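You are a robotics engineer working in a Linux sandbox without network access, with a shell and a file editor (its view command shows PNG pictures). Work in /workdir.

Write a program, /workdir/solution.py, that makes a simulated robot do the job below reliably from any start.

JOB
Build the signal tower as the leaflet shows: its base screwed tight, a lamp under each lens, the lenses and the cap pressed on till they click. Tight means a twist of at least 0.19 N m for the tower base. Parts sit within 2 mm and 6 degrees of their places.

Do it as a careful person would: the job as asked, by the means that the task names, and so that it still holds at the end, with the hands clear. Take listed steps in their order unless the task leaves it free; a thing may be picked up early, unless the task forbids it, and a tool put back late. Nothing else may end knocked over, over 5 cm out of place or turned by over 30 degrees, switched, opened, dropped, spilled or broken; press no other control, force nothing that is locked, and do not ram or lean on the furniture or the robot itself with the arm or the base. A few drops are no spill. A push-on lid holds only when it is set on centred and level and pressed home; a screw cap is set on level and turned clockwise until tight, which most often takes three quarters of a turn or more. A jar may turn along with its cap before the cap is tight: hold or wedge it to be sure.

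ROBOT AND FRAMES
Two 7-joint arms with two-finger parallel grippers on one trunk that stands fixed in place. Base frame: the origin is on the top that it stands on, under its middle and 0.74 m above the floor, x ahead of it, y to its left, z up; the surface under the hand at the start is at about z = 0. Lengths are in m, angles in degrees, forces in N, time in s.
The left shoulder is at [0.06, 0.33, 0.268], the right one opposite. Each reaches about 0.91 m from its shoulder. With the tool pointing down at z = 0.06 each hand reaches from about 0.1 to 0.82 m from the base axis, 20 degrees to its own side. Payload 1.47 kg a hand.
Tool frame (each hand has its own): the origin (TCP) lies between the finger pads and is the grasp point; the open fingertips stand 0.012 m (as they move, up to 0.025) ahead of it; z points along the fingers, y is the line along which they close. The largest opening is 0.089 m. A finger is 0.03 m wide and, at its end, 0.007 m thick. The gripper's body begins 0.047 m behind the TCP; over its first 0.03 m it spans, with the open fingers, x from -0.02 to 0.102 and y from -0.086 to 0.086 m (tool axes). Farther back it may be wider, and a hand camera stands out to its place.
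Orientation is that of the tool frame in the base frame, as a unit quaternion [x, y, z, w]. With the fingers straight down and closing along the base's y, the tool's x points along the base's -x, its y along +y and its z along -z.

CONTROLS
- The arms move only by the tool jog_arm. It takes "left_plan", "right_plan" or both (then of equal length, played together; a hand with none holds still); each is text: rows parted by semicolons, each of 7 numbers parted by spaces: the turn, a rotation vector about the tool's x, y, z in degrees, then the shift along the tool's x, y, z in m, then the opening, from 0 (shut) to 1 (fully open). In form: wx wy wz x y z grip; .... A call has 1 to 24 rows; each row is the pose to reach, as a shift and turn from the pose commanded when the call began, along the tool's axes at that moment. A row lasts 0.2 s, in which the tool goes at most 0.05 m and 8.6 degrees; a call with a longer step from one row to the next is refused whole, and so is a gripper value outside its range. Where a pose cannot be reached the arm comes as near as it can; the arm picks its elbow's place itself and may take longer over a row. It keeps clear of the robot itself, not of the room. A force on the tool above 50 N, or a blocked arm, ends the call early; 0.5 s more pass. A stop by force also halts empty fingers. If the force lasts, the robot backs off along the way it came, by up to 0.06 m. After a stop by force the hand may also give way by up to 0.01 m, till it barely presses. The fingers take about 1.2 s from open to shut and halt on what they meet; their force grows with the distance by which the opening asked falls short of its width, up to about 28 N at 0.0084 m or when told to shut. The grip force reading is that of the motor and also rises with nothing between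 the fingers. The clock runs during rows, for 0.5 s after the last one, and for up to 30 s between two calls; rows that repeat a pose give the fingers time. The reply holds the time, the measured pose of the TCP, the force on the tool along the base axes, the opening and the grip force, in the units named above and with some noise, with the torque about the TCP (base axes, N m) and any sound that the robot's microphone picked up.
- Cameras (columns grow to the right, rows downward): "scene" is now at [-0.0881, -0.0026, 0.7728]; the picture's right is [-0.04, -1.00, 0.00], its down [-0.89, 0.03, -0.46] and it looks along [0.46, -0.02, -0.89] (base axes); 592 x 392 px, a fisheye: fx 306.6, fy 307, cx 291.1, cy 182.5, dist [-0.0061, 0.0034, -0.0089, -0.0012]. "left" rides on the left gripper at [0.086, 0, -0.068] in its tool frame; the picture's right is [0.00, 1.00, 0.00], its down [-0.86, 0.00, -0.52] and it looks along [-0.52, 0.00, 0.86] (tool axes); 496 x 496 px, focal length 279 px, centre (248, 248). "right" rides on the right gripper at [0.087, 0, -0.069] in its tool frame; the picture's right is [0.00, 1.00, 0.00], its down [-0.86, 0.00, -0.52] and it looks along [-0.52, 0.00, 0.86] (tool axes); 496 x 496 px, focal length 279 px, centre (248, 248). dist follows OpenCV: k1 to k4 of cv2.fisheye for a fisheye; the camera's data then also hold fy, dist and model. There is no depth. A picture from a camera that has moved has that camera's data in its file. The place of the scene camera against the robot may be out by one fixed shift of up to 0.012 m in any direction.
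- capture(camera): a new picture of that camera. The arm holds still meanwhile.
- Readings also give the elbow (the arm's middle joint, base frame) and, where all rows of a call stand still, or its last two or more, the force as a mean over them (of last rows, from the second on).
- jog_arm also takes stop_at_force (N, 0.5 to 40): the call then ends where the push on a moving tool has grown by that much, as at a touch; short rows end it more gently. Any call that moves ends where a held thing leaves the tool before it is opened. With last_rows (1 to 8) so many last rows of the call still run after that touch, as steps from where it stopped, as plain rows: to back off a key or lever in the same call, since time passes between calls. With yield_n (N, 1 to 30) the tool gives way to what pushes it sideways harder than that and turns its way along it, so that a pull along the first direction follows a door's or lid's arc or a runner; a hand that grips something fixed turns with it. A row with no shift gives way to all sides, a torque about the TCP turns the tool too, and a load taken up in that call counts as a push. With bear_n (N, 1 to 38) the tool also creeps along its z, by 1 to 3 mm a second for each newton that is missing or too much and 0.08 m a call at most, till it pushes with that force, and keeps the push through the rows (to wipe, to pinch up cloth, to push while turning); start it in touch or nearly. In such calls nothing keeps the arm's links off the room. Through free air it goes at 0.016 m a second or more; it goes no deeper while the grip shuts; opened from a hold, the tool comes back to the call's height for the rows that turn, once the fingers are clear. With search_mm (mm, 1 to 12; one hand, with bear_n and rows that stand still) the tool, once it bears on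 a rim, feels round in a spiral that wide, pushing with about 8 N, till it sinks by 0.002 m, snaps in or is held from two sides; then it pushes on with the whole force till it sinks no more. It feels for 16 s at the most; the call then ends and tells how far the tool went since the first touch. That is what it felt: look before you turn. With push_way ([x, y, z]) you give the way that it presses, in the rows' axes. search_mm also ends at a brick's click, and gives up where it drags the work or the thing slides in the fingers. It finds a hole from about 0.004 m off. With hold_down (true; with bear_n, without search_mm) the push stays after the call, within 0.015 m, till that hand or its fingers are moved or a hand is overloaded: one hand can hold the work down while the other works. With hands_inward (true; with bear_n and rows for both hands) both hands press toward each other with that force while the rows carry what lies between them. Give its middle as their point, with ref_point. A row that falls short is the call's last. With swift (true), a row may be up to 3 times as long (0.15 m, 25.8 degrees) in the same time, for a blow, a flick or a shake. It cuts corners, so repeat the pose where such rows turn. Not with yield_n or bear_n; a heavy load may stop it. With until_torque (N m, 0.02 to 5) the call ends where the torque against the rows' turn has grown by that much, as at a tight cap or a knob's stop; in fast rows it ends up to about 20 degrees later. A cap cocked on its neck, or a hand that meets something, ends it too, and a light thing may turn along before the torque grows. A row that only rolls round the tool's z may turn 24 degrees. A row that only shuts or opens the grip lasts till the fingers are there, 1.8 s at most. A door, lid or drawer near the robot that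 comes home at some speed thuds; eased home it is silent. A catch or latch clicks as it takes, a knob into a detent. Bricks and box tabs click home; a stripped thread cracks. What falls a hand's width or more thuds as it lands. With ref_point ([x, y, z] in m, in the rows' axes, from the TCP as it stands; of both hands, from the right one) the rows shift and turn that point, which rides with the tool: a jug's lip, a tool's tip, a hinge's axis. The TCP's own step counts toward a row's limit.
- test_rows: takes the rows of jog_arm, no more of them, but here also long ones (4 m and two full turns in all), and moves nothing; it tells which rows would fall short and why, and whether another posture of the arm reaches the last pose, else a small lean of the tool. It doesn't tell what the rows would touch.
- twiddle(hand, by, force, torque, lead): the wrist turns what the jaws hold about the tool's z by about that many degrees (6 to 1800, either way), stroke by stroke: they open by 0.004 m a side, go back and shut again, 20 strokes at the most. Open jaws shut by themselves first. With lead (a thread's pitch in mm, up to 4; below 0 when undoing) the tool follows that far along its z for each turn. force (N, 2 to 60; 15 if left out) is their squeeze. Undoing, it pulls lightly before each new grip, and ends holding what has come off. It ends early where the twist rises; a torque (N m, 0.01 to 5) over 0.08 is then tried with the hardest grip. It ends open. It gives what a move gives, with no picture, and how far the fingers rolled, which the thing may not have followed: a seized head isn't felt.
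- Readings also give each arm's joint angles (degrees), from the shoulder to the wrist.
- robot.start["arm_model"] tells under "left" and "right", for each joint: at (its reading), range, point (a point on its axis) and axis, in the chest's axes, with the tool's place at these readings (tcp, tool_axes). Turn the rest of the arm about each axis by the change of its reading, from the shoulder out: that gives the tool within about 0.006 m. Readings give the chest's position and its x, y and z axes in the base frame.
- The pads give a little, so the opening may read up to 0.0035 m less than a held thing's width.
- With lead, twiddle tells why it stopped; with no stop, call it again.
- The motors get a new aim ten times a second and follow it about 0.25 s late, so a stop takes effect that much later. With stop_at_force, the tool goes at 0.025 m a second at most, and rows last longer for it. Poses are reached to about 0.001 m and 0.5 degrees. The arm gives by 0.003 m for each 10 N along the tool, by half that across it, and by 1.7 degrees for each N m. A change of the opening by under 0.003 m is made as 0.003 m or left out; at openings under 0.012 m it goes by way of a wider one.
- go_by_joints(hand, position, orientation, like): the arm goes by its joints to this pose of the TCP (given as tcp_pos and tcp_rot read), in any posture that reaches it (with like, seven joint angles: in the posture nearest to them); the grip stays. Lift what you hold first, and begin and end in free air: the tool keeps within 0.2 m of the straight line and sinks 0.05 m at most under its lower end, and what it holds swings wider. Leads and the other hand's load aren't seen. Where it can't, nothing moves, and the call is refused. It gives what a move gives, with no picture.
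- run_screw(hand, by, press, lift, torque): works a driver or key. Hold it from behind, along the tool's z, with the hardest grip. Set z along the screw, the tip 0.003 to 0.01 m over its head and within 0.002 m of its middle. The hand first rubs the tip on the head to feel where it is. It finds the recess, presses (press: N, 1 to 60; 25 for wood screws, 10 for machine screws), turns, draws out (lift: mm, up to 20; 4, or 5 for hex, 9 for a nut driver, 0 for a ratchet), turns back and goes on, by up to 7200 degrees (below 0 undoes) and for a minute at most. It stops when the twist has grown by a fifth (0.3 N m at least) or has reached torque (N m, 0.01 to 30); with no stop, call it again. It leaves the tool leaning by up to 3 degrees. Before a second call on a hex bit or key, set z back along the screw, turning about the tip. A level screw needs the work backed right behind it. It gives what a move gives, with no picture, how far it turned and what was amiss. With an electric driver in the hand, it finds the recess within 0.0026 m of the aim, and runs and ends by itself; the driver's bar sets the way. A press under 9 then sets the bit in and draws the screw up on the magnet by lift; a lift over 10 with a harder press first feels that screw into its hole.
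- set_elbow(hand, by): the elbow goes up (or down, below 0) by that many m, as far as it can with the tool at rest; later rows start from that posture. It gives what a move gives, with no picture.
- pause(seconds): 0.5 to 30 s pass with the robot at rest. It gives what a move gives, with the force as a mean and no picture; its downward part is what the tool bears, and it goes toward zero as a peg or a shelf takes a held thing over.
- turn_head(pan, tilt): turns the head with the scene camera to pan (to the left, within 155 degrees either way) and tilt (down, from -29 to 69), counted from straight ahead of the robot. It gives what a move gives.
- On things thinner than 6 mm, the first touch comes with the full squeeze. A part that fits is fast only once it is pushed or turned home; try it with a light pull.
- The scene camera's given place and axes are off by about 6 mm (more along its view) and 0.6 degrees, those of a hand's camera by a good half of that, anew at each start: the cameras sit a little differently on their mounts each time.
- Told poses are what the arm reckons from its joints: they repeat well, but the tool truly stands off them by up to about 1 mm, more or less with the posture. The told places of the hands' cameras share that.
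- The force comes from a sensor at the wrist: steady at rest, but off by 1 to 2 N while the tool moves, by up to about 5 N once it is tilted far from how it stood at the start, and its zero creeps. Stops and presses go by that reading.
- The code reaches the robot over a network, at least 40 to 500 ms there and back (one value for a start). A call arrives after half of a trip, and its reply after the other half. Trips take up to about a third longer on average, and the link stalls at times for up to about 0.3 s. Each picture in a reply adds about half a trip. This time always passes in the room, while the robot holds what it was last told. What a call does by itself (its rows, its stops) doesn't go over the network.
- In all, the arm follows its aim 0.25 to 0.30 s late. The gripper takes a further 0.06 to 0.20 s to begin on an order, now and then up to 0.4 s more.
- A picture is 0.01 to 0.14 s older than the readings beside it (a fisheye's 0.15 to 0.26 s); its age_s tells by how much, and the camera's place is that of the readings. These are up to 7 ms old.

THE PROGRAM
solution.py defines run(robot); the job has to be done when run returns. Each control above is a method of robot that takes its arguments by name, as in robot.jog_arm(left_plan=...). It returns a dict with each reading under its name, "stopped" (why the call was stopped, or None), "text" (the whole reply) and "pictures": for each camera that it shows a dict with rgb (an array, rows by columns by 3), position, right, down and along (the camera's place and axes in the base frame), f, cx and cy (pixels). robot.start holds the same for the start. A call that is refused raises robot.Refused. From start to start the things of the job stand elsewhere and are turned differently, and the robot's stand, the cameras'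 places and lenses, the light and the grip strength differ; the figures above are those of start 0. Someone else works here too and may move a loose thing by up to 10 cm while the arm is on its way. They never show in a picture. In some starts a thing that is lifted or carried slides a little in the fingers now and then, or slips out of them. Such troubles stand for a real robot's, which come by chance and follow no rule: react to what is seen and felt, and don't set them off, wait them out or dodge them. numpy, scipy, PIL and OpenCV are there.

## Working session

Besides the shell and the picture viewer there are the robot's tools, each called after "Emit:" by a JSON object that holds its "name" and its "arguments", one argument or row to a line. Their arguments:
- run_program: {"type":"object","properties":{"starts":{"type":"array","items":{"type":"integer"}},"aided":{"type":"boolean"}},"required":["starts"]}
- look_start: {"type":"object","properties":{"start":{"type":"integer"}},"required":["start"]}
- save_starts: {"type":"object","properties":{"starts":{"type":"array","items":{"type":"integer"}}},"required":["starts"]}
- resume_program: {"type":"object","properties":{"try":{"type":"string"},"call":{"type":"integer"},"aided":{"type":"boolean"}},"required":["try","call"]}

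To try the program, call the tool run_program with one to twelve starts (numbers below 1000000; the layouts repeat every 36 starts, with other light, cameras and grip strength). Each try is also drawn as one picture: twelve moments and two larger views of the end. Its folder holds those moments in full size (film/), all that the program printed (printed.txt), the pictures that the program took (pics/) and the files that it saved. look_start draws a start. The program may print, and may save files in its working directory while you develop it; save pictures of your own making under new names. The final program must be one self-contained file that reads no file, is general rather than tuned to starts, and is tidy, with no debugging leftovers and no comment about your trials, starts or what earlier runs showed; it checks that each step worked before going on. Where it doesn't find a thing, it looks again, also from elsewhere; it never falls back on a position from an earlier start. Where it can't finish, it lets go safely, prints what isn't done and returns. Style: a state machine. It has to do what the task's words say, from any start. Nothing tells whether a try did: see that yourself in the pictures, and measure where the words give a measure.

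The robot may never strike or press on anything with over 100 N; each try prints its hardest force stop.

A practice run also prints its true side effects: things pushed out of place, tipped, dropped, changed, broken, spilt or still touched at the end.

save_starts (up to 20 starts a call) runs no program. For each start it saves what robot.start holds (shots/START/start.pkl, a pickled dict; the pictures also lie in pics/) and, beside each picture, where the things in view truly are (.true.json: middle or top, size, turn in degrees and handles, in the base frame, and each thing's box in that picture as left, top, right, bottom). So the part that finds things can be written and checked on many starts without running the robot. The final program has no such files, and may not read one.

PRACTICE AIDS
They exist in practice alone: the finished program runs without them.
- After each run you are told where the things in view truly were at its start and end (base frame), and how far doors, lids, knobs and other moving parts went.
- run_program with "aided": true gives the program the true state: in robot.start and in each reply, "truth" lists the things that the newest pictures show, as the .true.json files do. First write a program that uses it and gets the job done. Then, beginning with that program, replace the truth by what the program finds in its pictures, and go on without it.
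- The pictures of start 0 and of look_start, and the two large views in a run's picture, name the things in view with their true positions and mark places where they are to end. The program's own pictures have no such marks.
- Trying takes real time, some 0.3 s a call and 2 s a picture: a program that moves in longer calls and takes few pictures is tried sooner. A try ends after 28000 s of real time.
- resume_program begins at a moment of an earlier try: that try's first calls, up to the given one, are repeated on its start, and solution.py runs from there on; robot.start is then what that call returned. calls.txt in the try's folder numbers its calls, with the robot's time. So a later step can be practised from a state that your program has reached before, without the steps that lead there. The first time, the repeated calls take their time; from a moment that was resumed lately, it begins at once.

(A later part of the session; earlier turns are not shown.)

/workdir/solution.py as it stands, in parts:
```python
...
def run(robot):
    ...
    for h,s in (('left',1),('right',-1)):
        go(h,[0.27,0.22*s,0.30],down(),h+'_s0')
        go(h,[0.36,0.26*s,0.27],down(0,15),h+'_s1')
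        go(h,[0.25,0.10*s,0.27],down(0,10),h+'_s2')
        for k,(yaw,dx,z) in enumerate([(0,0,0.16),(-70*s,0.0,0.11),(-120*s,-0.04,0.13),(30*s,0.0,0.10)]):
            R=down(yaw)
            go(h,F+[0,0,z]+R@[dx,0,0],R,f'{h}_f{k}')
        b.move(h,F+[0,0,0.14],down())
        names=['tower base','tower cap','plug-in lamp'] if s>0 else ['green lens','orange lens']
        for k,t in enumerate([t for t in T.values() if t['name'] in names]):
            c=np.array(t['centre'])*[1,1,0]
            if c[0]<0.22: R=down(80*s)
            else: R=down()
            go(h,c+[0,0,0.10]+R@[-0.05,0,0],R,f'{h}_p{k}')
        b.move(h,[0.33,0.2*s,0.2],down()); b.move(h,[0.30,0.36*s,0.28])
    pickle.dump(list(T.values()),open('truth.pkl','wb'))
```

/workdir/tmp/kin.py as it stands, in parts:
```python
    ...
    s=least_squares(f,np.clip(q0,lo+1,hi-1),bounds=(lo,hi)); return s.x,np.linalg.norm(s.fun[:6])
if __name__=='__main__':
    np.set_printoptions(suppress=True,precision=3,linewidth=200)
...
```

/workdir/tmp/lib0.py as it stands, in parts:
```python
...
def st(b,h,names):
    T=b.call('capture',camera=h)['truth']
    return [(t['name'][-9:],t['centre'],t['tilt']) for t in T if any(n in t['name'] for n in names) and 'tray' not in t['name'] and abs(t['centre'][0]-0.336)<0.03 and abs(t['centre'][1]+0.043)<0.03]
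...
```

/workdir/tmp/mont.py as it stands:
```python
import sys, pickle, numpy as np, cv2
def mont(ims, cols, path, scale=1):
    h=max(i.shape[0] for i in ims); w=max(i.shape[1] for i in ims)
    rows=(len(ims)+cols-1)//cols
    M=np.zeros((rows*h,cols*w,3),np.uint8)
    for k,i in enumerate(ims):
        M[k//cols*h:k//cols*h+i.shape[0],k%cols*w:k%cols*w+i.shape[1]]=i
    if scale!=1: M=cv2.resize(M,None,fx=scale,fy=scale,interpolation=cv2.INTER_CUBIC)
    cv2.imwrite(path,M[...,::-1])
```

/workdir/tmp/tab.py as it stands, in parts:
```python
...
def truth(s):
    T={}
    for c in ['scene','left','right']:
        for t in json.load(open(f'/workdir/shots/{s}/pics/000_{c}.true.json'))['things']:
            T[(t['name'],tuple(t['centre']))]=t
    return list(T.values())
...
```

View /workdir/tmp/a.png

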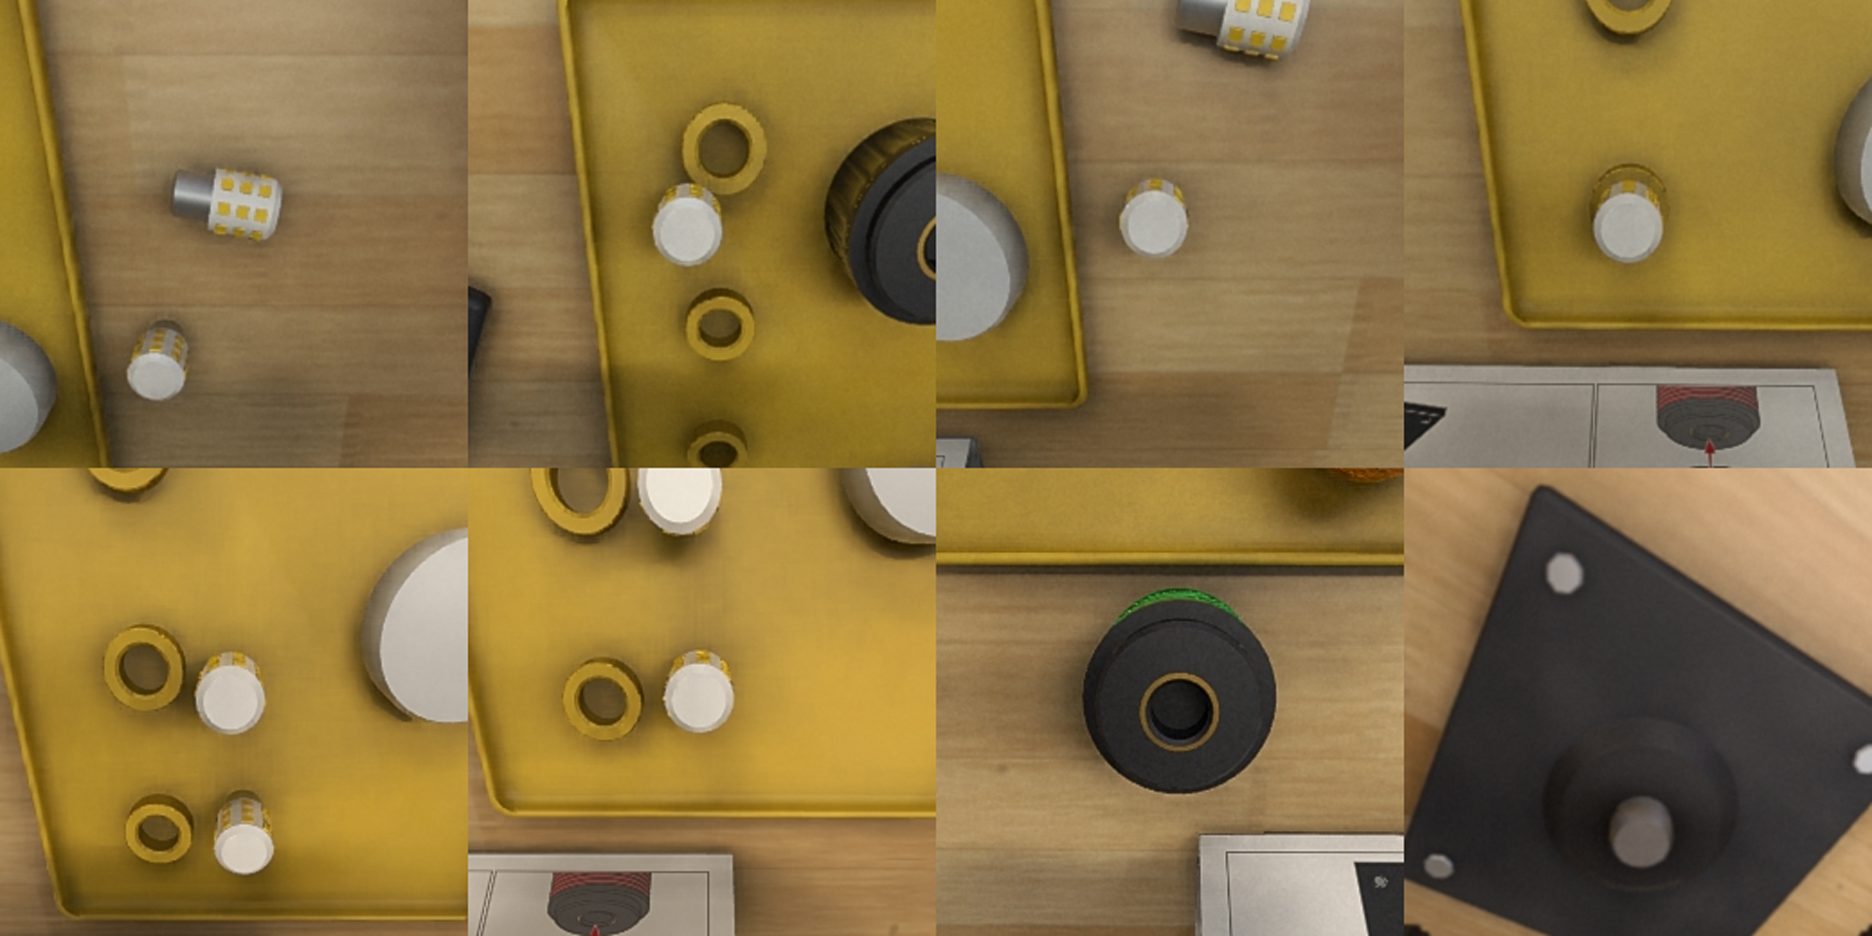

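```bash
cd /workdir/tmp; cat > ba.py <<'E'
import pickle,numpy as np,cv2
from scipy.optimize import least_squares
from scipy.spatial.transform import Rotation as Rot
np.set_printoptions(suppress=True,precision=2,linewidth=220)
def cam(p,c):
    R=np.stack([p['right'],p['down'],p['along']],1); u,_,vt=np.linalg.svd(R); R=u@vt
    return p['position']+R@c[:3], R@Rot.from_rotvec(c[3:]).as_matrix()
def proj(p,P,c=np.zeros(6)):
    C,R=cam(p,c); d=(np.array(P)-C)@R
    return d[...,:2]/d[...,2:]*p['f']+[p['cx']-.5,p['cy']-.5]
def blob(p,P):
    g=np.mgrid[-40:41,-40:41]*0.0003
    W=np.stack([P[0]+g[0],P[1]+g[1],P[2]+0*g[0]],-1); uv=proj(p,W).astype(np.float32)
    if uv.min()<0 or uv.max()>495: return None
    im=cv2.remap(p['rgb'],uv[...,0],uv[...,1],cv2.INTER_LINEAR).astype(float)
    v=im.mean(2); lo=np.median(v); hi=np.percentile(v[20:60,20:60],95)
    if hi<1.5*lo: return None
    m=(v>(lo+hi)/2).astype(np.uint8); n,l,st,ce=cv2.connectedComponentsWithStats(m)
    k=[i for i in range(1,n) if 500<st[i,4]<1100 and st[i,2]<42 and st[i,3]<42]
    if len(k)!=1: return None
    cx,cy=ce[k[0]]
    return proj(p,[P[0]+(cy-40)*.0003,P[1]+(cx-40)*.0003,P[2]]), np.sqrt(st[k[0],4]/np.pi)*.3
for s in (2,4,8,22,29):
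    T=pickle.load(open(f'../runs/012_start{s}/truth.pkl','rb')); F=[t for t in T if 'foot' in t['name']][0]
    for h in ('left','right'):
        obs=[]
        def bolt(x,y,a,r,z,k): return np.array([x+r*np.cos(a+np.pi/4+k*np.pi/2),y+r*np.sin(a+np.pi/4+k*np.pi/2),z])
        for n in ['s0','s2','f0','f1','f2','f3']:
            p=pickle.load(open(f'../runs/012_start{s}/d_{h}_{n}.pkl','rb'))['pic']
            for k in range(4):
                b=blob(p,bolt(*F['centre'][:2],np.radians(F['yaw']),0.078,0.013,k))
                if b is not None: obs.append((p,k,b[0],b[1],n))
        def res(x):
            return np.r_[np.concatenate([proj(p,bolt(*x[6:11],k),x[:6])-uv for p,k,uv,_,_ in obs]),x[:3]/0.003*0.2,x[3:6]/0.006*.2]
        r=least_squares(res,np.r_[np.zeros(6),F['centre'][:2],np.radians(F['yaw']),0.078,0.013],loss='soft_l1',f_scale=0.5,x_scale='jac')
        x=r.x; Rc=np.array([[0,-.857,-.516],[1,0,0],[0,-.516,.857]])
        print(s,h,len(obs),'rms %.2f'%np.sqrt(np.mean(r.fun[:-6]**2)),'t(tool)',Rc@x[:3]*1000,'rot',np.degrees(x[3:6]),'foot err',(x[6:8]-F['centre'][:2])*1000,'r %.2f z %.2f'%(x[9]*1000,x[10]*1000),'br %.2f'%np.mean([o[3] for o in obs]))
E
python3 ba.py
```

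```text
2 left 23 rms 0.26 t(tool) [-0.28  3.75  3.62] rot [-0.08 -0.06 -0.05] foot err [0.29 0.9 ] r 76.38 z 13.55 br 4.67
2 right 23 rms 0.17 t(tool) [ 2.26 -1.48 -2.49] rot [-0.28  0.32 -0.15] foot err [-1.81  0.37] r 76.34 z 16.12 br 4.69
4 left 18 rms 0.33 t(tool) [ 3.44 -0.6  -2.04] rot [ 0.05 -0.06 -0.21] foot err [ 0.23 -1.05] r 76.44 z 16.15 br 4.76
4 right 20 rms 0.16 t(tool) [ 2.8  -2.55  1.06] rot [-0.26  0.11  0.14] foot err [-0.98  0.25] r 76.24 z 14.76 br 4.64
8 left 20 rms 0.16 t(tool) [ 4.31 -0.47 -5.93] rot [ 0.11  0.37 -0.12] foot err [1.6  0.99] r 76.38 z 17.85 br 4.47
8 right 21 rms 0.25 t(tool) [ 1.37 -0.03 -0.06] rot [-0.07  0.13 -0.24] foot err [-0.65  0.97] r 76.28 z 16.96 br 4.80
22 left 24 rms 0.31 t(tool) [-0.92  0.77  1.81] rot [ 0.21 -0.03  0.1 ] foot err [-0.42 -0.06] r 76.75 z 16.40 br 4.81
22 right 24 rms 0.17 t(tool) [-5.68 -0.74  6.18] rot [-0.06 -0.12 -0.09] foot err [ 0.07 -0.71] r 76.28 z 16.78 br 4.78
29 left 23 rms 0.33 t(tool) [-3.26 -1.28  1.87] rot [-0.27  0.04 -0.04] foot err [ 0.77 -0.41] r 76.68 z 13.69 br 4.86
29 right 24 rms 0.26 t(tool) [-0.87 -1.74  0.86] rot [ 0.29 -0.28  0.1 ] foot err [1.26 1.08] r 76.68 z 16.29 br 4.77
```

```bash
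cd /workdir
mkdir -p src; cat > src/vision.py <<'E'
"""Builds the signal tower: base, four times a lamp and a lens, then the cap.

Lengths are in m, angles in degrees, forces in N; places are in the robot's base frame.
"""
from dataclasses import dataclass, field

import cv2
import numpy as np
from scipy import ndimage
from scipy.optimize import least_squares
from scipy.spatial.transform import Rotation

# ---------------------------------------------------------------------------- the kit

LEAFLET = ("base", "lamp", "green", "lamp", "blue", "lamp", "orange", "lamp", "red", "cap")

UP = np.array([0.0, 0.0, 1.0])
PLATE_HALF, PLATE_TOP, STUD_RADIUS, STUD_TOP = 0.070, 0.014, 0.009, 0.034
BOLT_CIRCLE, BOLT_RADIUS, BOLT_TOP = 0.0764, 0.0047, 0.016
RING_RADIUS = 0.0089
TRAY_FLOOR, TRAY_RIM = 0.004, 0.013

# What a pixel shows.
WOOD, YELLOW, DARK, GREY, WHITE, GREEN, BLUE, RED, ORANGE, UNSEEN = range(10)
WALL_KINDS = {DARK: "base", GREEN: "green", BLUE: "blue", RED: "red", ORANGE: "orange"}

# How well each sort of pixel (columns, as above) agrees with each surface of a part (rows).
NOTHING, BLACK, WALL, PLAIN, LEDS, METAL, MIXED = range(7)
AGREEMENT = np.float32([
    [0, 0, 0, 0, 0, 0, 0, 0, 0, 0],
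    [-1, -1, 1, 0.7, -1, -1, -1, -1, -1, 0],
    [-1, -1, 0.8, 0, -1, 1, 1, 1, 1, 0],
    [-1, -1.5, -0.5, 0.7, 1, -1, -1, -1, -1, 0],
    [0, 0.1, -0.3, 0.7, 0.8, -1, -1, -1, -0.3, 0],
    [-0.7, -1, 0.5, 1, 0.8, -1, -1, -1, -1, 0],
    [0.5, 0.5, 0.5, 0.5, 0, 0, 0, 0, 0.5, 0]])


@dataclass(frozen=True)
class Shape:
    """A round part; each section is (from, to, radius, side, lower face, upper face)."""
    height: float
    radius: float
    sections: tuple
    outline: tuple          # (height, radius) of the circles that span its outline


SHAPES = {
    "base": Shape(0.040, 0.025, ((0, 0.034, 0.025, WALL, BLACK, BLACK),
                                 (0.034, 0.040, 0.021, BLACK, BLACK, BLACK)),
                  ((0, 0.025), (0.034, 0.025), (0.040, 0.020))),
    "lens": Shape(0.044, 0.025, ((0, 0.033, 0.025, WALL, WALL, BLACK),
                                 (0.033, 0.038, 0.025, BLACK, BLACK, BLACK),
                                 (0.038, 0.044, 0.021, BLACK, BLACK, BLACK)),
                  ((0, 0.025), (0.038, 0.025), (0.044, 0.020))),
    "lamp": Shape(0.032, 0.009, ((0, 0.010, 0.0065, METAL, METAL, METAL),
                                 (0.010, 0.029, 0.009, LEDS, PLAIN, PLAIN),
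                                 (0.029, 0.032, 0.0085, PLAIN, PLAIN, PLAIN)),
                  ((0.010, 0.009), (0.030, 0.009), (0.032, 0.0075))),
    "cap": Shape(0.020, 0.025, ((0, 0.020, 0.025, METAL, PLAIN, PLAIN),),
                 ((0, 0.025), (0.018, 0.025), (0.020, 0.023))),
}


def heading(angle):
    """The level unit vector at this azimuth."""
    return np.array([np.cos(np.radians(angle)), np.sin(np.radians(angle)), 0.0])


def azimuth(vector):
    return float(np.degrees(np.arctan2(vector[1], vector[0])))


def wrap(angle):
    return (angle + 180.0) % 360.0 - 180.0


def apart(a, b):
    """The level distance between two places."""
    return float(np.hypot(a[0] - b[0], a[1] - b[1]))


def circle(centre, radius, axis=UP, count=48):
    a = np.cross(axis, [1.0, 0, 0] if abs(axis[0]) < 0.7 else [0, 1.0, 0])
    a /= np.linalg.norm(a)
    turn = np.linspace(0, 2 * np.pi, count, endpoint=False)[:, None]
    return centre + radius * (np.cos(turn) * a + np.sin(turn) * np.cross(axis, a))


@dataclass(eq=False)
class Part:
    kind: str
    centre: np.ndarray
    axis: np.ndarray = field(default_factory=UP.copy)       # from its bottom to its top
    quality: float = 1.0
    wall: np.ndarray = field(default_factory=lambda: np.zeros(10))      # pixels seen of each sort

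    @property
    def family(self):
        return self.kind if self.kind in ("lamp", "cap") else "socket"

    @property
    def shape(self):
        return SHAPES.get(self.kind, SHAPES["lens"])

    @property
    def upright(self):
        return self.axis[2] > 0.7

    @property
    def lying(self):
        return abs(self.axis[2]) <= 0.7

    @property
    def half_height(self):
        return self.shape.radius if self.lying else self.shape.height / 2

    def at(self, height):
        """The point on its axis at this height above its own bottom."""
        return self.centre + self.axis * (height - self.shape.height / 2)

    def moved(self, centre, axis=None):
        return Part(self.kind, np.array(centre, float), self.axis if axis is None else axis,
                    self.quality, self.wall)

    def outline(self):
        return np.vstack([circle(self.at(h), r, self.axis) for h, r in self.shape.outline])


@dataclass
class Foot:
    centre: np.ndarray      # on the table, under the stud
    turn: float

    def corners(self, radius, z):
        return np.array([self.centre + radius * heading(self.turn + 45 + 90 * k) + z * UP
                         for k in range(4)])

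    def bolts(self):
        return self.corners(BOLT_CIRCLE, BOLT_TOP)

    def plate(self):
        return self.corners(PLATE_HALF * np.sqrt(2), PLATE_TOP)


# ---------------------------------------------------------------------------- pictures

PEDESTALS = {"left": np.array([0.06, 0.33, 0.0]), "right": np.array([0.06, -0.33, 0.0])}
PEDESTAL_RADIUS, TRUNK_RADIUS = 0.066, 0.062
FINGER_ROW, PALM_ROW, HELD_ROW = 268, 425, 235

# Mixes of red, green and blue in which an edge stands out.
BRIGHTNESS = np.float32([0.33, 0.33, 0.33])
NEUTRALITY = np.float32([-0.75, 0.0, 1.0])
BRASS = np.float32([0.7, 0.3, -0.4])


def classify(rgb):
    """Sorts the pixels by colour, with the table's own brightness as the measure."""
    image = cv2.GaussianBlur(rgb.astype(np.float32), (0, 0), 0.6) + 1
    r, g, b = image.transpose(2, 0, 1)
    top = image.max(axis=2)
    saturation = 1 - image.min(axis=2) / top
    warm = (saturation > 0.3) & (r >= g) & (g > 0.66 * r) & (g > b)
    light = top / (np.percentile(r[warm], 60) if warm.sum() > 2000 else 165.0)
    neutral = saturation < 0.26
    tests = [(light < 0.16, DARK),
             (g > 1.35 * np.maximum(r, b), GREEN),
             ((b > 1.6 * r) & (b > 1.3 * g), BLUE),
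             ((g < 0.33 * r) & (b < 0.45 * r), RED),
             ((light < 0.3) | ((light < 0.45) & (saturation < 0.45)), DARK),
             ((g < 0.66 * r) & (b < 0.36 * r), ORANGE),
             (neutral & (light < 0.72), GREY),
             (neutral, WHITE),
             (b < 0.38 * r, YELLOW)]
    return np.select(*zip(*tests), WOOD).astype(np.uint8)


class View:
    """A hand camera's picture, with the camera's place corrected for how it sits on its mount."""

    def __init__(self, picture, mount, gap, holding=False):
        self.picture = picture
        self.rgb = np.asarray(picture["rgb"])
        self.f = picture["f"]
        self.middle = np.array([picture["cx"], picture["cy"]]) - 0.5
        axes = np.column_stack([picture["right"], picture["down"], picture["along"]])
        self.told_axes = Rotation.from_matrix(axes).as_matrix()
        self.set_mount(mount)
        rows, columns = np.indices(self.rgb.shape[:2])
        aside = np.abs(columns - self.middle[0])
        self.hand = (rows > PALM_ROW) | ((rows > FINGER_ROW) & (aside > self.f * gap / 0.28 - 8))
        if holding:
            self.hand |= (rows > HELD_ROW) & (aside < self.f * gap / 0.2 + 10)
        self.sorts = classify(self.rgb)

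    def set_mount(self, mount):
        self.origin = self.picture["position"] + self.told_axes @ mount[:3]
        self.axes = self.told_axes @ Rotation.from_rotvec(mount[3:]).as_matrix()

    def project(self, points):
        local = (np.asarray(points) - self.origin) @ self.axes
        return local[..., :2] / np.maximum(local[..., 2:], 0.01) * self.f + self.middle

    def locate(self, pixels, z):
        """Where the rays through these pixels meet the level plane at z."""
        flat = (np.asarray(pixels, float) - self.middle) / self.f
        rays = np.concatenate([flat, np.ones_like(flat[..., :1])], axis=-1) @ self.axes.T
        return self.origin + rays * (z - self.origin[2]) / np.minimum(rays[..., 2:], -0.05)

    def scale(self, point):
        """Pixels per metre at this point."""
        return self.f / max((point - self.origin) @ self.axes[:, 2], 0.01)

    def shows(self, points):
        """For each point, whether it lies in the picture and clear of the hand."""
        u, v = np.round(self.project(points)).astype(int).T
        rows, columns = self.hand.shape
        inside = (u > 1) & (u < columns - 2) & (v > 1) & (v < rows - 2)
        return inside & ~self.hand[v.clip(0, rows - 1), u.clip(0, columns - 1)]

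    def sample(self, image, points):
        u, v = np.moveaxis(self.project(points), -1, 0)
        return ndimage.map_coordinates(image, [v, u], order=0, mode="nearest")

    def cover(self, points, grow=0):
        """The pixels within the hull of these points."""
        mask = np.zeros(self.hand.shape, np.uint8)
        fill_hull(mask, self.project(points), 1)
        return (cv2.dilate(mask, disc(grow)) if grow else mask) > 0


def disc(radius):
    size = 2 * int(round(radius)) + 1
    return cv2.getStructuringElement(cv2.MORPH_ELLIPSE, (size, size))


def fill_hull(image, pixels, value):
    hull = cv2.convexHull(np.round(np.clip(pixels, -5000, 5000) * 16).astype(np.int32))
    cv2.fillConvexPoly(image, hull, int(value), shift=4)


def column(centre, radius, top):
    """Points that span an upright cylinder on the table."""
    foot = np.array([centre[0], centre[1], 0.0])
    return np.vstack([circle(foot, radius), circle(foot + top * UP, radius)])


# ---------------------------------------------------------------------------- fine measures

def trace(view, points, colour, reach, ridge=False):
    """Finds the edge (or thin line) of a convex figure near where its points project.

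    Returns the edge's pixels and its outward normals.
    """
    hull = cv2.convexHull(view.project(points).astype(np.float32))[:, 0].astype(float)
    hull = np.vstack([hull, hull[:1]])
    along = np.r_[0, np.cumsum(np.linalg.norm(np.diff(hull, axis=0), axis=1))]
    stations = np.linspace(0, along[-1], 72, endpoint=False)
    guess = np.column_stack([np.interp(stations, along, hull[:, k]) for k in range(2)])
    tangents = np.roll(guess, -1, axis=0) - np.roll(guess, 1, axis=0)
    normals = tangents[:, ::-1] * [1, -1] / (np.linalg.norm(tangents, axis=1)[:, None] + 1e-9)
    normals *= np.sign(np.sum(normals * (guess - guess.mean(axis=0))))

    step, pad = 0.2, 20
    offsets = np.arange(-int(reach / step) - pad, int(reach / step) + pad + 1) * step
    u, v = np.moveaxis(guess[:, None] + normals[:, None] * offsets[:, None], -1, 0)
    profiles = ndimage.map_coordinates(view.rgb @ colour, [v, u], order=1, cval=np.nan)
    width = max(0.8, along[-1] / 100) if ridge else 0.8
    response = -ndimage.gaussian_filter1d(profiles, width / step, axis=1, order=2 if ridge else 1)
    response = np.nan_to_num(response[:, pad:-pad], nan=0.0)
    best = response.argmax(axis=1)
    strength = response.max(axis=1)
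    good = (best > 0) & (best < response.shape[1] - 1) & (strength > 0.3 * np.median(strength))
    return (guess + normals * offsets[best + pad][:, None])[good], normals[good]


def misfit(view, points, edge):
    """How far each traced pixel lies outside the figure that these points span."""
    pixels, normals = edge
    return np.sum(pixels * normals, axis=1) - (normals @ view.project(points).T).max(axis=1)


def fit_figure(views, figure, start, colour, ridge=False):
    """Fits figure(parameters) to its edges in all views; returns them and the worst view's match."""
    values = np.array(start, float)
    for reach in (5.0, 3.0, 2.0):
        edges = [trace(view, figure(values), colour, reach, ridge) for view in views]
        if min(len(edge[0]) for edge in edges) < 15:
            return values, 0.0

        def errors(trial):
            points = figure(trial)
            return np.concatenate([misfit(view, points, edge) for view, edge in zip(views, edges)])

        values = least_squares(errors, values, loss="cauchy", f_scale=reach / 5, x_scale=0.001,
                               diff_step=None, max_nfev=20).x
    points = figure(values)
    return values, min(np.sum(np.abs(misfit(view, points, edge)) < 0.8) / 72
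                       for view, edge in zip(views, edges))


def measure(views, part, free_height=False, colour=NEUTRALITY):
    """The part's place to a fraction of a millimetre, or None if the pictures don't bear it out."""
    def posed(values):
        axis = part.axis
        if part.lying:
            axis = heading(azimuth(axis) + np.degrees(values[3] / part.shape.height))
        return part.moved(part.centre + values[:3] * [1, 1, free_height], axis)

    if part.family == "socket" and part.upright:
        values, match = fit_figure(
            views, lambda v: circle(posed(v).at(part.shape.height), RING_RADIUS),
            np.zeros(4), BRASS, ridge=True)
    else:
        values, match = fit_figure(views, lambda v: posed(v).outline(), np.zeros(4), colour)
    found = posed(values)
    found.quality = match
    return found if match > 0.4 else None


def measure_bolts(view, foot):
    """The pixel of each bolt's middle that the view shows, by the bolt's number."""
    found = {}
    for number, bolt in enumerate(foot.bolts()):
        if view.shows(circle(bolt, 1.4 * BOLT_RADIUS, count=8)).all():
            place, match = fit_figure([view], lambda v: circle(np.r_[v, BOLT_TOP], BOLT_RADIUS),
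                                      bolt[:2], BRIGHTNESS)
            if match > 0.7:
                found[number] = view.project(np.r_[place, BOLT_TOP])
    return found


def find_foot(view):
    """The foot, by the bright bolts in the corners of its dark plate; None if it isn't seen."""
    grey = cv2.GaussianBlur(view.rgb @ BRIGHTNESS, (0, 0), 0.8)
    size = BOLT_RADIUS * view.f / (view.origin[2] - BOLT_TOP)
    ground = cv2.morphologyEx(grey, cv2.MORPH_OPEN, disc(1.6 * size + 1))
    dark = np.isin(view.sorts, (DARK, GREY))
    spots = (grey > 1.45 * ground + 8) & (dark | (view.sorts == WHITE)) & ~view.hand
    _, _, boxes, middles = cv2.connectedComponentsWithStats(spots.astype(np.uint8))
    bolts = []
    for box, middle in zip(boxes[1:], middles[1:]):
        place = view.locate(middle, BOLT_TOP)
        expected = cv2.contourArea(view.project(circle(place, BOLT_RADIUS)).astype(np.float32))
        if (0.4 * expected < box[4] < 2.2 * expected + 20
                and view.sample(dark, circle(place, 2.2 * BOLT_RADIUS, count=16)).mean() > 0.7):
            bolts.append(place)
    best, best_score = None, 0.0
    side = BOLT_CIRCLE * np.sqrt(2)
    for a in bolts:
        for b in bolts:
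            if abs(apart(a, b) - side) > 0.005:
                continue
            turn = azimuth(b - a)
            foot = Foot((a + b) / 2 * [1, 1, 0] + side / 2 * heading(turn + 90), turn)
            plate = np.vstack([circle(foot.centre + PLATE_TOP * UP, r) for r in (0.045, 0.062)])
            plate = plate[view.shows(plate)]
            darkness = view.sample(dark, plate).mean() if len(plate) > 20 else 0.0
            hits = sum(min(apart(p, q) for q in bolts) < 0.005 for p in foot.bolts())
            if darkness > (0.5 if hits > 2 else 0.65) and hits + darkness > best_score:
                best, best_score = foot, hits + darkness
    seen = measure_bolts(view, best) if best else {}
    if len(seen) < 2:
        return None

    def errors(v):
        bolts = view.project(Foot(np.r_[v[:2], 0], v[2]).bolts())
        return np.concatenate([bolts[number] - pixel for number, pixel in seen.items()])

    v = least_squares(errors, np.r_[best.centre[:2], best.turn], x_scale=[0.001, 0.001, 1]).x
    return Foot(np.r_[v[:2], 0], v[2])


# ---------------------------------------------------------------------------- finding parts

def draw(view, part, margin=0):
    """The part's surfaces as this view would show them, and the drawing's top left pixel."""
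    height = (view.origin - part.at(0)) @ part.axis
    rims = [(view.project(circle(part.at(s[0]), s[2], part.axis, 24)),
             view.project(circle(part.at(s[1]), s[2], part.axis, 24)), s) for s in part.shape.sections]
    pixels = np.vstack([np.vstack(rim[:2]) for rim in rims])
    corner = np.floor(pixels.min(axis=0)).astype(int) - margin
    size = np.minimum(np.ceil(pixels.max(axis=0)).astype(int) + margin + 1 - corner, 300)
    image = np.zeros(size[::-1], np.uint8)
    for low, high, section in sorted(rims, key=lambda rim: -abs(sum(rim[2][:2]) / 2 - height)):
        fill_hull(image, np.vstack([low, high]) - corner, section[3])
        if height > section[1]:
            fill_hull(image, high - corner, section[5])
        elif height < section[0]:
            fill_hull(image, low - corner, section[4])
    if part.family == "socket" and height > part.shape.height:
        ring = circle(part.at(part.shape.height), RING_RADIUS + 0.001, part.axis, 24)
        fill_hull(image, view.project(ring) - corner, MIXED)
    return image, corner


def window(image, corner, size, blank):
    """A cut from the image, filled up with blank where it runs over the border."""
    return cv2.warpAffine(image, np.float32([[1, 0, -corner[0]], [0, 1, -corner[1]]]),
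                          (int(size[0]), int(size[1])), flags=cv2.INTER_NEAREST, borderValue=blank)


def match(view, sorts, part, reach):
    """Slides the part's drawing over the picture; returns the best score and the part there."""
    drawing, corner = draw(view, part)
    patch = window(sorts, corner - reach, np.array(drawing.shape[::-1]) + 2 * reach, UNSEEN)
    scores = sum(cv2.matchTemplate(AGREEMENT[surface][patch], np.float32(drawing == surface),
                                   cv2.TM_CCORR) for surface in np.unique(drawing) if surface)
    _, score, _, shift = cv2.minMaxLoc(scores)
    found = part.moved(view.locate(view.project(part.centre) + shift - reach, part.centre[2]))
    found.quality = score / AGREEMENT.max(axis=1)[drawing].sum()
    return score, found


def fit_part(view, sorts, kind, pixel, any_posture):
    """The pose of a part of this kind that best explains the picture round a pixel."""
    def attempt(axis):
        part = Part(kind, np.zeros(3), axis)
        part.centre = view.locate(pixel, TRAY_FLOOR / 2 + part.half_height)
        return match(view, sorts, part, int(0.014 * view.scale(part.centre)) + 2)

    score, part = attempt(UP)
    if any_posture:
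        others = [attempt(axis) for axis in [-UP] + [heading(a) for a in range(0, 360, 15)]]
        other_score, other = max(others, key=lambda result: result[0])
        if other_score > 1.08 * score:
            part = other
    return match(view, sorts, part, 3)[1]


def bulky(view):
    """The pixels of big things that are no parts: the leaflet, cloth and the like."""
    found = np.zeros(view.hand.shape, np.uint8)
    rows, columns = np.indices(found.shape)
    places = view.locate(np.dstack([columns, rows]), 0.0)
    distance = np.linalg.norm(places - view.origin, axis=2)
    depth = (places - view.origin) @ view.axes[:, 2]
    area = (depth / view.f) ** 2 * depth / view.origin[2] * (distance < 1.0)
    for sorts in ((WHITE,), (ORANGE, RED)):
        mask = cv2.morphologyEx(np.uint8(np.isin(view.sorts, sorts) & ~view.hand), cv2.MORPH_OPEN, disc(2))
        joined = cv2.morphologyEx(mask, cv2.MORPH_CLOSE, disc(2))
        count, labels = cv2.connectedComponents(joined)
        areas = np.bincount(labels.ravel(), area.ravel(), count)
        for label in np.flatnonzero(areas[1:] > 0.0075) + 1:
            fill_hull(found, np.argwhere(labels == label)[:, ::-1], 1)
    return found > 0


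def find_parts(view, foot, tower_top):
    """All loose parts that the view shows, in whatever posture."""
    sorts = view.sorts.copy()
    rows, columns = np.indices(sorts.shape)
    places = view.locate(np.dstack([columns, rows]), 0.02)
    hidden = view.hand | bulky(view) | (places[..., 0] > 0.62) | (np.abs(places[..., 1]) > 0.68)
    hidden |= np.linalg.norm(places - view.origin, axis=2) > 2.0 * view.origin[2]
    hidden |= view.cover(column((0, 0), TRUNK_RADIUS, 0.15), 2)
    for pedestal in PEDESTALS.values():
        hidden |= view.cover(column(pedestal, PEDESTAL_RADIUS, 0.15), 2)
    if foot:
        hidden |= view.cover(foot.plate(), 3) & np.isin(sorts, (DARK, GREY))
        hidden |= view.cover(column(foot.centre, 0.027 if tower_top > STUD_TOP else 0.011, tower_top), 2)
        for bolt in foot.bolts():
            hidden |= view.cover(circle(bolt, BOLT_RADIUS), 2)
    sorts[hidden] = UNSEEN

    parts = []
    pixel_size = view.f / view.origin[2]
    searches = (("lens", (DARK, GREY, GREEN, BLUE, RED, ORANGE), 0.018),
                ("cap", (GREY, WHITE), 0.015), ("lamp", (GREY, WHITE), 0.006))
    for kind, own, radius in searches:
        share = cv2.GaussianBlur(np.float32(np.isin(sorts, own)), (0, 0), 0.7 * radius * pixel_size)
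        for _ in range(12):
            _, peak, _, pixel = cv2.minMaxLoc(share)
            if peak < 0.4:
                break
            part = fit_part(view, sorts, kind, pixel, False)
            if part.quality < 0.8 or kind == "lamp":
                part = fit_part(view, sorts, kind, pixel, True)
            cv2.circle(share, pixel, int(1.5 * radius * pixel_size), 0, -1)
            body = view.cover(part.outline(), 2)
            around = sorts[view.cover(part.outline(), 6) & ~body]
            if part.quality < 0.5 or np.isin(around, own).mean() > 0.4:
                continue
            if kind == "lens":
                drawing, corner = draw(view, part)
                wall = cv2.erode(np.uint8(drawing == WALL), disc(1), borderValue=0) > 0
                part.wall = np.bincount(window(sorts, corner, drawing.shape[::-1], UNSEEN)[wall],
                                        minlength=10).astype(float)
                part.kind = wall_kind(part.wall)
            parts.append(part)
            sorts[body] = UNSEEN
            share[body] = 0
    return parts


def wall_kind(wall):
    """Tells the base and the lenses apart by the pixels seen of their wall."""
    sort = max(WALL_KINDS, key=lambda s: wall[s] * (0.25 if s == DARK else 1))
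    return WALL_KINDS[sort] if wall[sort] >= (60 if sort == DARK else 15) else "lens"
E
cat > tmp/tv.py <<'E'
import sys,pickle,time,glob; sys.path.insert(0,'/workdir/src'); sys.path.insert(0,'/workdir/tmp')
from vision import *
from mont import mont
np.set_printoptions(suppress=True,precision=1,linewidth=220)
PAL=np.uint8([[150,120,80],[220,200,0],[0,0,0],[110,110,110],[255,255,255],[0,255,0],[0,0,255],[255,0,0],[255,128,0],[255,0,255]])
KN={'plug-in lamp':'lamp','tower cap':'cap','tower base':'base','green lens':'green','blue lens':'blue','red lens':'red','orange lens':'orange'}
def overlay(v,parts,foot,cls=False):
    im=(PAL[v.sorts] if cls else v.rgb).copy()
    for p in parts:
        h=cv2.convexHull(v.project(p.outline()).astype(np.int32)); cv2.polylines(im,[h],True,(255,0,255),1)
        u=v.project(p.centre).astype(int); cv2.putText(im,f"{p.kind[:3]}{'' if p.upright else 'L' if p.lying else 'I'}{p.quality:.2f}",(u[0]+8,u[1]-8),0,0.4,(0,255,255),1)
    if foot: cv2.polylines(im,[v.project(foot.plate()).astype(np.int32)],True,(0,255,0),1)
    return im
def score(v,parts,T,tag):
    out=[]; used=set()
    for t in T:
        if t['name'] not in KN: continue
        c=np.array(t['centre']); k=KN[t['name']]
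        m=[p for p in parts if apart(p.centre,c)<0.012]
        vis=v.shows(np.vstack([circle(c+[0,0,dz],t['size'][0]/2) for dz in(-t['size'][2]/2,t['size'][2]/2)])).all() and np.linalg.norm(c-v.origin)<1.8*v.origin[2]
        if not m:
            if vis: out.append(f'MISS {k}')
            continue
        p=m[0]; used.add(id(p))
        if (p.kind!=k and p.kind!='lens') or p.upright!=(t['tilt']<10): out.append(f'WRONG {k}->{p.kind} {p.axis} q{p.quality:.2f} vis{vis}')
    out+=[f'FALSE {p.kind} {p.centre*1000} q{p.quality:.2f}' for p in parts if id(p) not in used]
    if out: print(tag,out)
    return out
if __name__=='__main__':
    ims=[]; t0=time.time(); n=0
    for s in (2,4,8,22,29):
        T=pickle.load(open(f'/workdir/runs/012_start{s}/truth.pkl','rb'))
        for fn in sorted(glob.glob(f'/workdir/runs/012_start{s}/d_*_[sf]*.pkl')):
            v=View(pickle.load(open(fn,'rb'))['pic'],np.zeros(6),0.089)
            f=find_foot(v); P=find_parts(v,f,STUD_TOP); n+=1
            if score(v,P,T,(s,fn[-12:-4],f is not None)): ims+=[overlay(v,P,f),overlay(v,P,f,1)]
    print((time.time()-t0)/n,n)
    if ims: mont(ims[:12],4,'/workdir/tmp/a.png')
E
python3 tmp/tv.py
```

```text
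(2, '_left_f2', True) ['FALSE lamp [466.1  -9.5  11. ] q0.62', 'FALSE lamp [464.5 -41.9  11. ] q0.57']
(2, '_left_s0', True) ['MISS lamp', 'MISS lamp', 'MISS lamp']
(2, '_left_s1', True) ['MISS lamp']
(2, 'right_f1', True) ['MISS lamp', 'FALSE lamp [470.5   5.4  11. ] q0.84', 'FALSE lamp [463.8 221.6  11. ] q0.57']
(2, 'right_f2', True) ['MISS lamp', 'FALSE lamp [466.4 122.4  11. ] q0.71']
(2, 'right_s0', True) ['FALSE lamp [ 414.8 -560.5   11. ] q0.81', 'FALSE lamp [ 379.9 -562.3   11. ] q0.81']
(2, 'right_s1', False) ['MISS green', 'MISS blue', 'MISS orange', 'MISS red', 'FALSE lamp [ 281.8 -550.7   11. ] q0.51']
(2, 'right_s2', True) ['WRONG red->orange [0. 0. 1.] q0.62 visTrue']
(4, '_left_f0', True) ['MISS lamp']
(4, '_left_s0', True) ['MISS lamp', 'MISS lamp', 'MISS lamp']
(4, '_left_s1', True) ['MISS lamp']
(4, '_left_s2', True) ['MISS lamp']
(4, 'right_f0', True) ['MISS lamp']
(4, 'right_f1', True) ['FALSE lamp [163.2 -52.1  11. ] q0.64']
(4, 'right_f2', True) ['FALSE cap [ 86.3 -59.3  27. ] q0.52', 'FALSE lamp [185.5  98.4  11. ] q0.66']
(4, 'right_s1', True) ['FALSE cap [ 219.1 -107.    12. ] q0.70', 'FALSE cap [ 489.7 -164.3   12. ] q0.81']
(4, 'right_s2', True) ['MISS lamp']
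(8, '_left_f0', True) ['MISS lamp', 'MISS lamp']
(8, '_left_s0', True) ['MISS lamp', 'MISS lamp', 'MISS lamp', 'MISS lamp', 'MISS base', 'MISS cap', 'FALSE orange [348.  547.1  27. ] q0.58']
(8, '_left_s1', True) ['MISS lamp', 'MISS lamp', 'MISS lamp', 'MISS lamp', 'WRONG base->cap [0.9 0.5 0. ] q0.51 visTrue']
(8, '_left_s2', True) ['MISS lamp', 'MISS lamp']
(8, 'right_f1', True) ['MISS lamp']
(8, 'right_s0', True) ['WRONG blue->blue [-0. -0. -1.] q0.59 visTrue', 'FALSE cap [ 390.7 -507.1   27. ] q0.60']
(8, 'right_s1', False) ['MISS green', 'MISS orange', 'MISS red']
(8, 'right_s2', True) ['WRONG blue->blue [-0. -0. -1.] q0.63 visTrue']
(22, '_left_f1', True) ['FALSE lamp [470.4  39.8  11. ] q0.80', 'FALSE lamp [473.1  11.1  11. ] q0.84', 'FALSE lamp [ 472.5 -178.3   18. ] q0.87', 'FALSE lamp [ 476.8 -216.3   11. ] q0.57']
(22, '_left_s0', True) ['MISS lamp', 'MISS lamp', 'MISS lamp']
(22, '_left_s1', False) ['MISS lamp', 'FALSE lamp [347.6 -34.9  11. ] q0.53']
(22, '_left_s2', True) ['MISS lamp', 'MISS lamp', 'WRONG cap->lamp [-0. -1.  0.] q0.90 visFalse']
(22, 'right_f1', True) ['FALSE cap [476.2 -73.9  27. ] q0.57']
(22, 'right_f2', True) ['MISS lamp', 'MISS lamp']
(22, 'right_s1', True) ['WRONG red->orange [0. 0. 1.] q0.87 visTrue', 'FALSE lamp [ 603.  -209.9   11. ] q0.63']
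(22, 'right_s2', True) ['MISS lamp']
(29, '_left_f1', True) ['FALSE cap [ 482.1 -186.6   12. ] q0.61', 'FALSE lamp [469.3  51.6  11. ] q0.85', 'FALSE lamp [470.3  13.1  11. ] q0.88', 'FALSE lamp [467.7  34.6  18. ] q0.57']
(29, '_left_s0', True) ['MISS lamp', 'MISS lamp', 'MISS lamp']
(29, '_left_s1', False) ['MISS lamp', 'WRONG base->lamp [-0.5  0.9  0. ] q0.52 visTrue', 'FALSE cap [337.   -4.6  27. ] q0.52', 'FALSE lamp [203.2 320.3  11. ] q0.53']
(29, '_left_s2', True) ['MISS lamp', 'MISS lamp']
(29, 'right_f1', True) ['FALSE cap [474.2 -67.4  27. ] q0.66']
(29, 'right_f2', True) ['MISS lamp']
(29, 'right_s1', True) ['FALSE lamp [ 604.4 -207.4   11. ] q0.68']
1.1250082663127354 70
```

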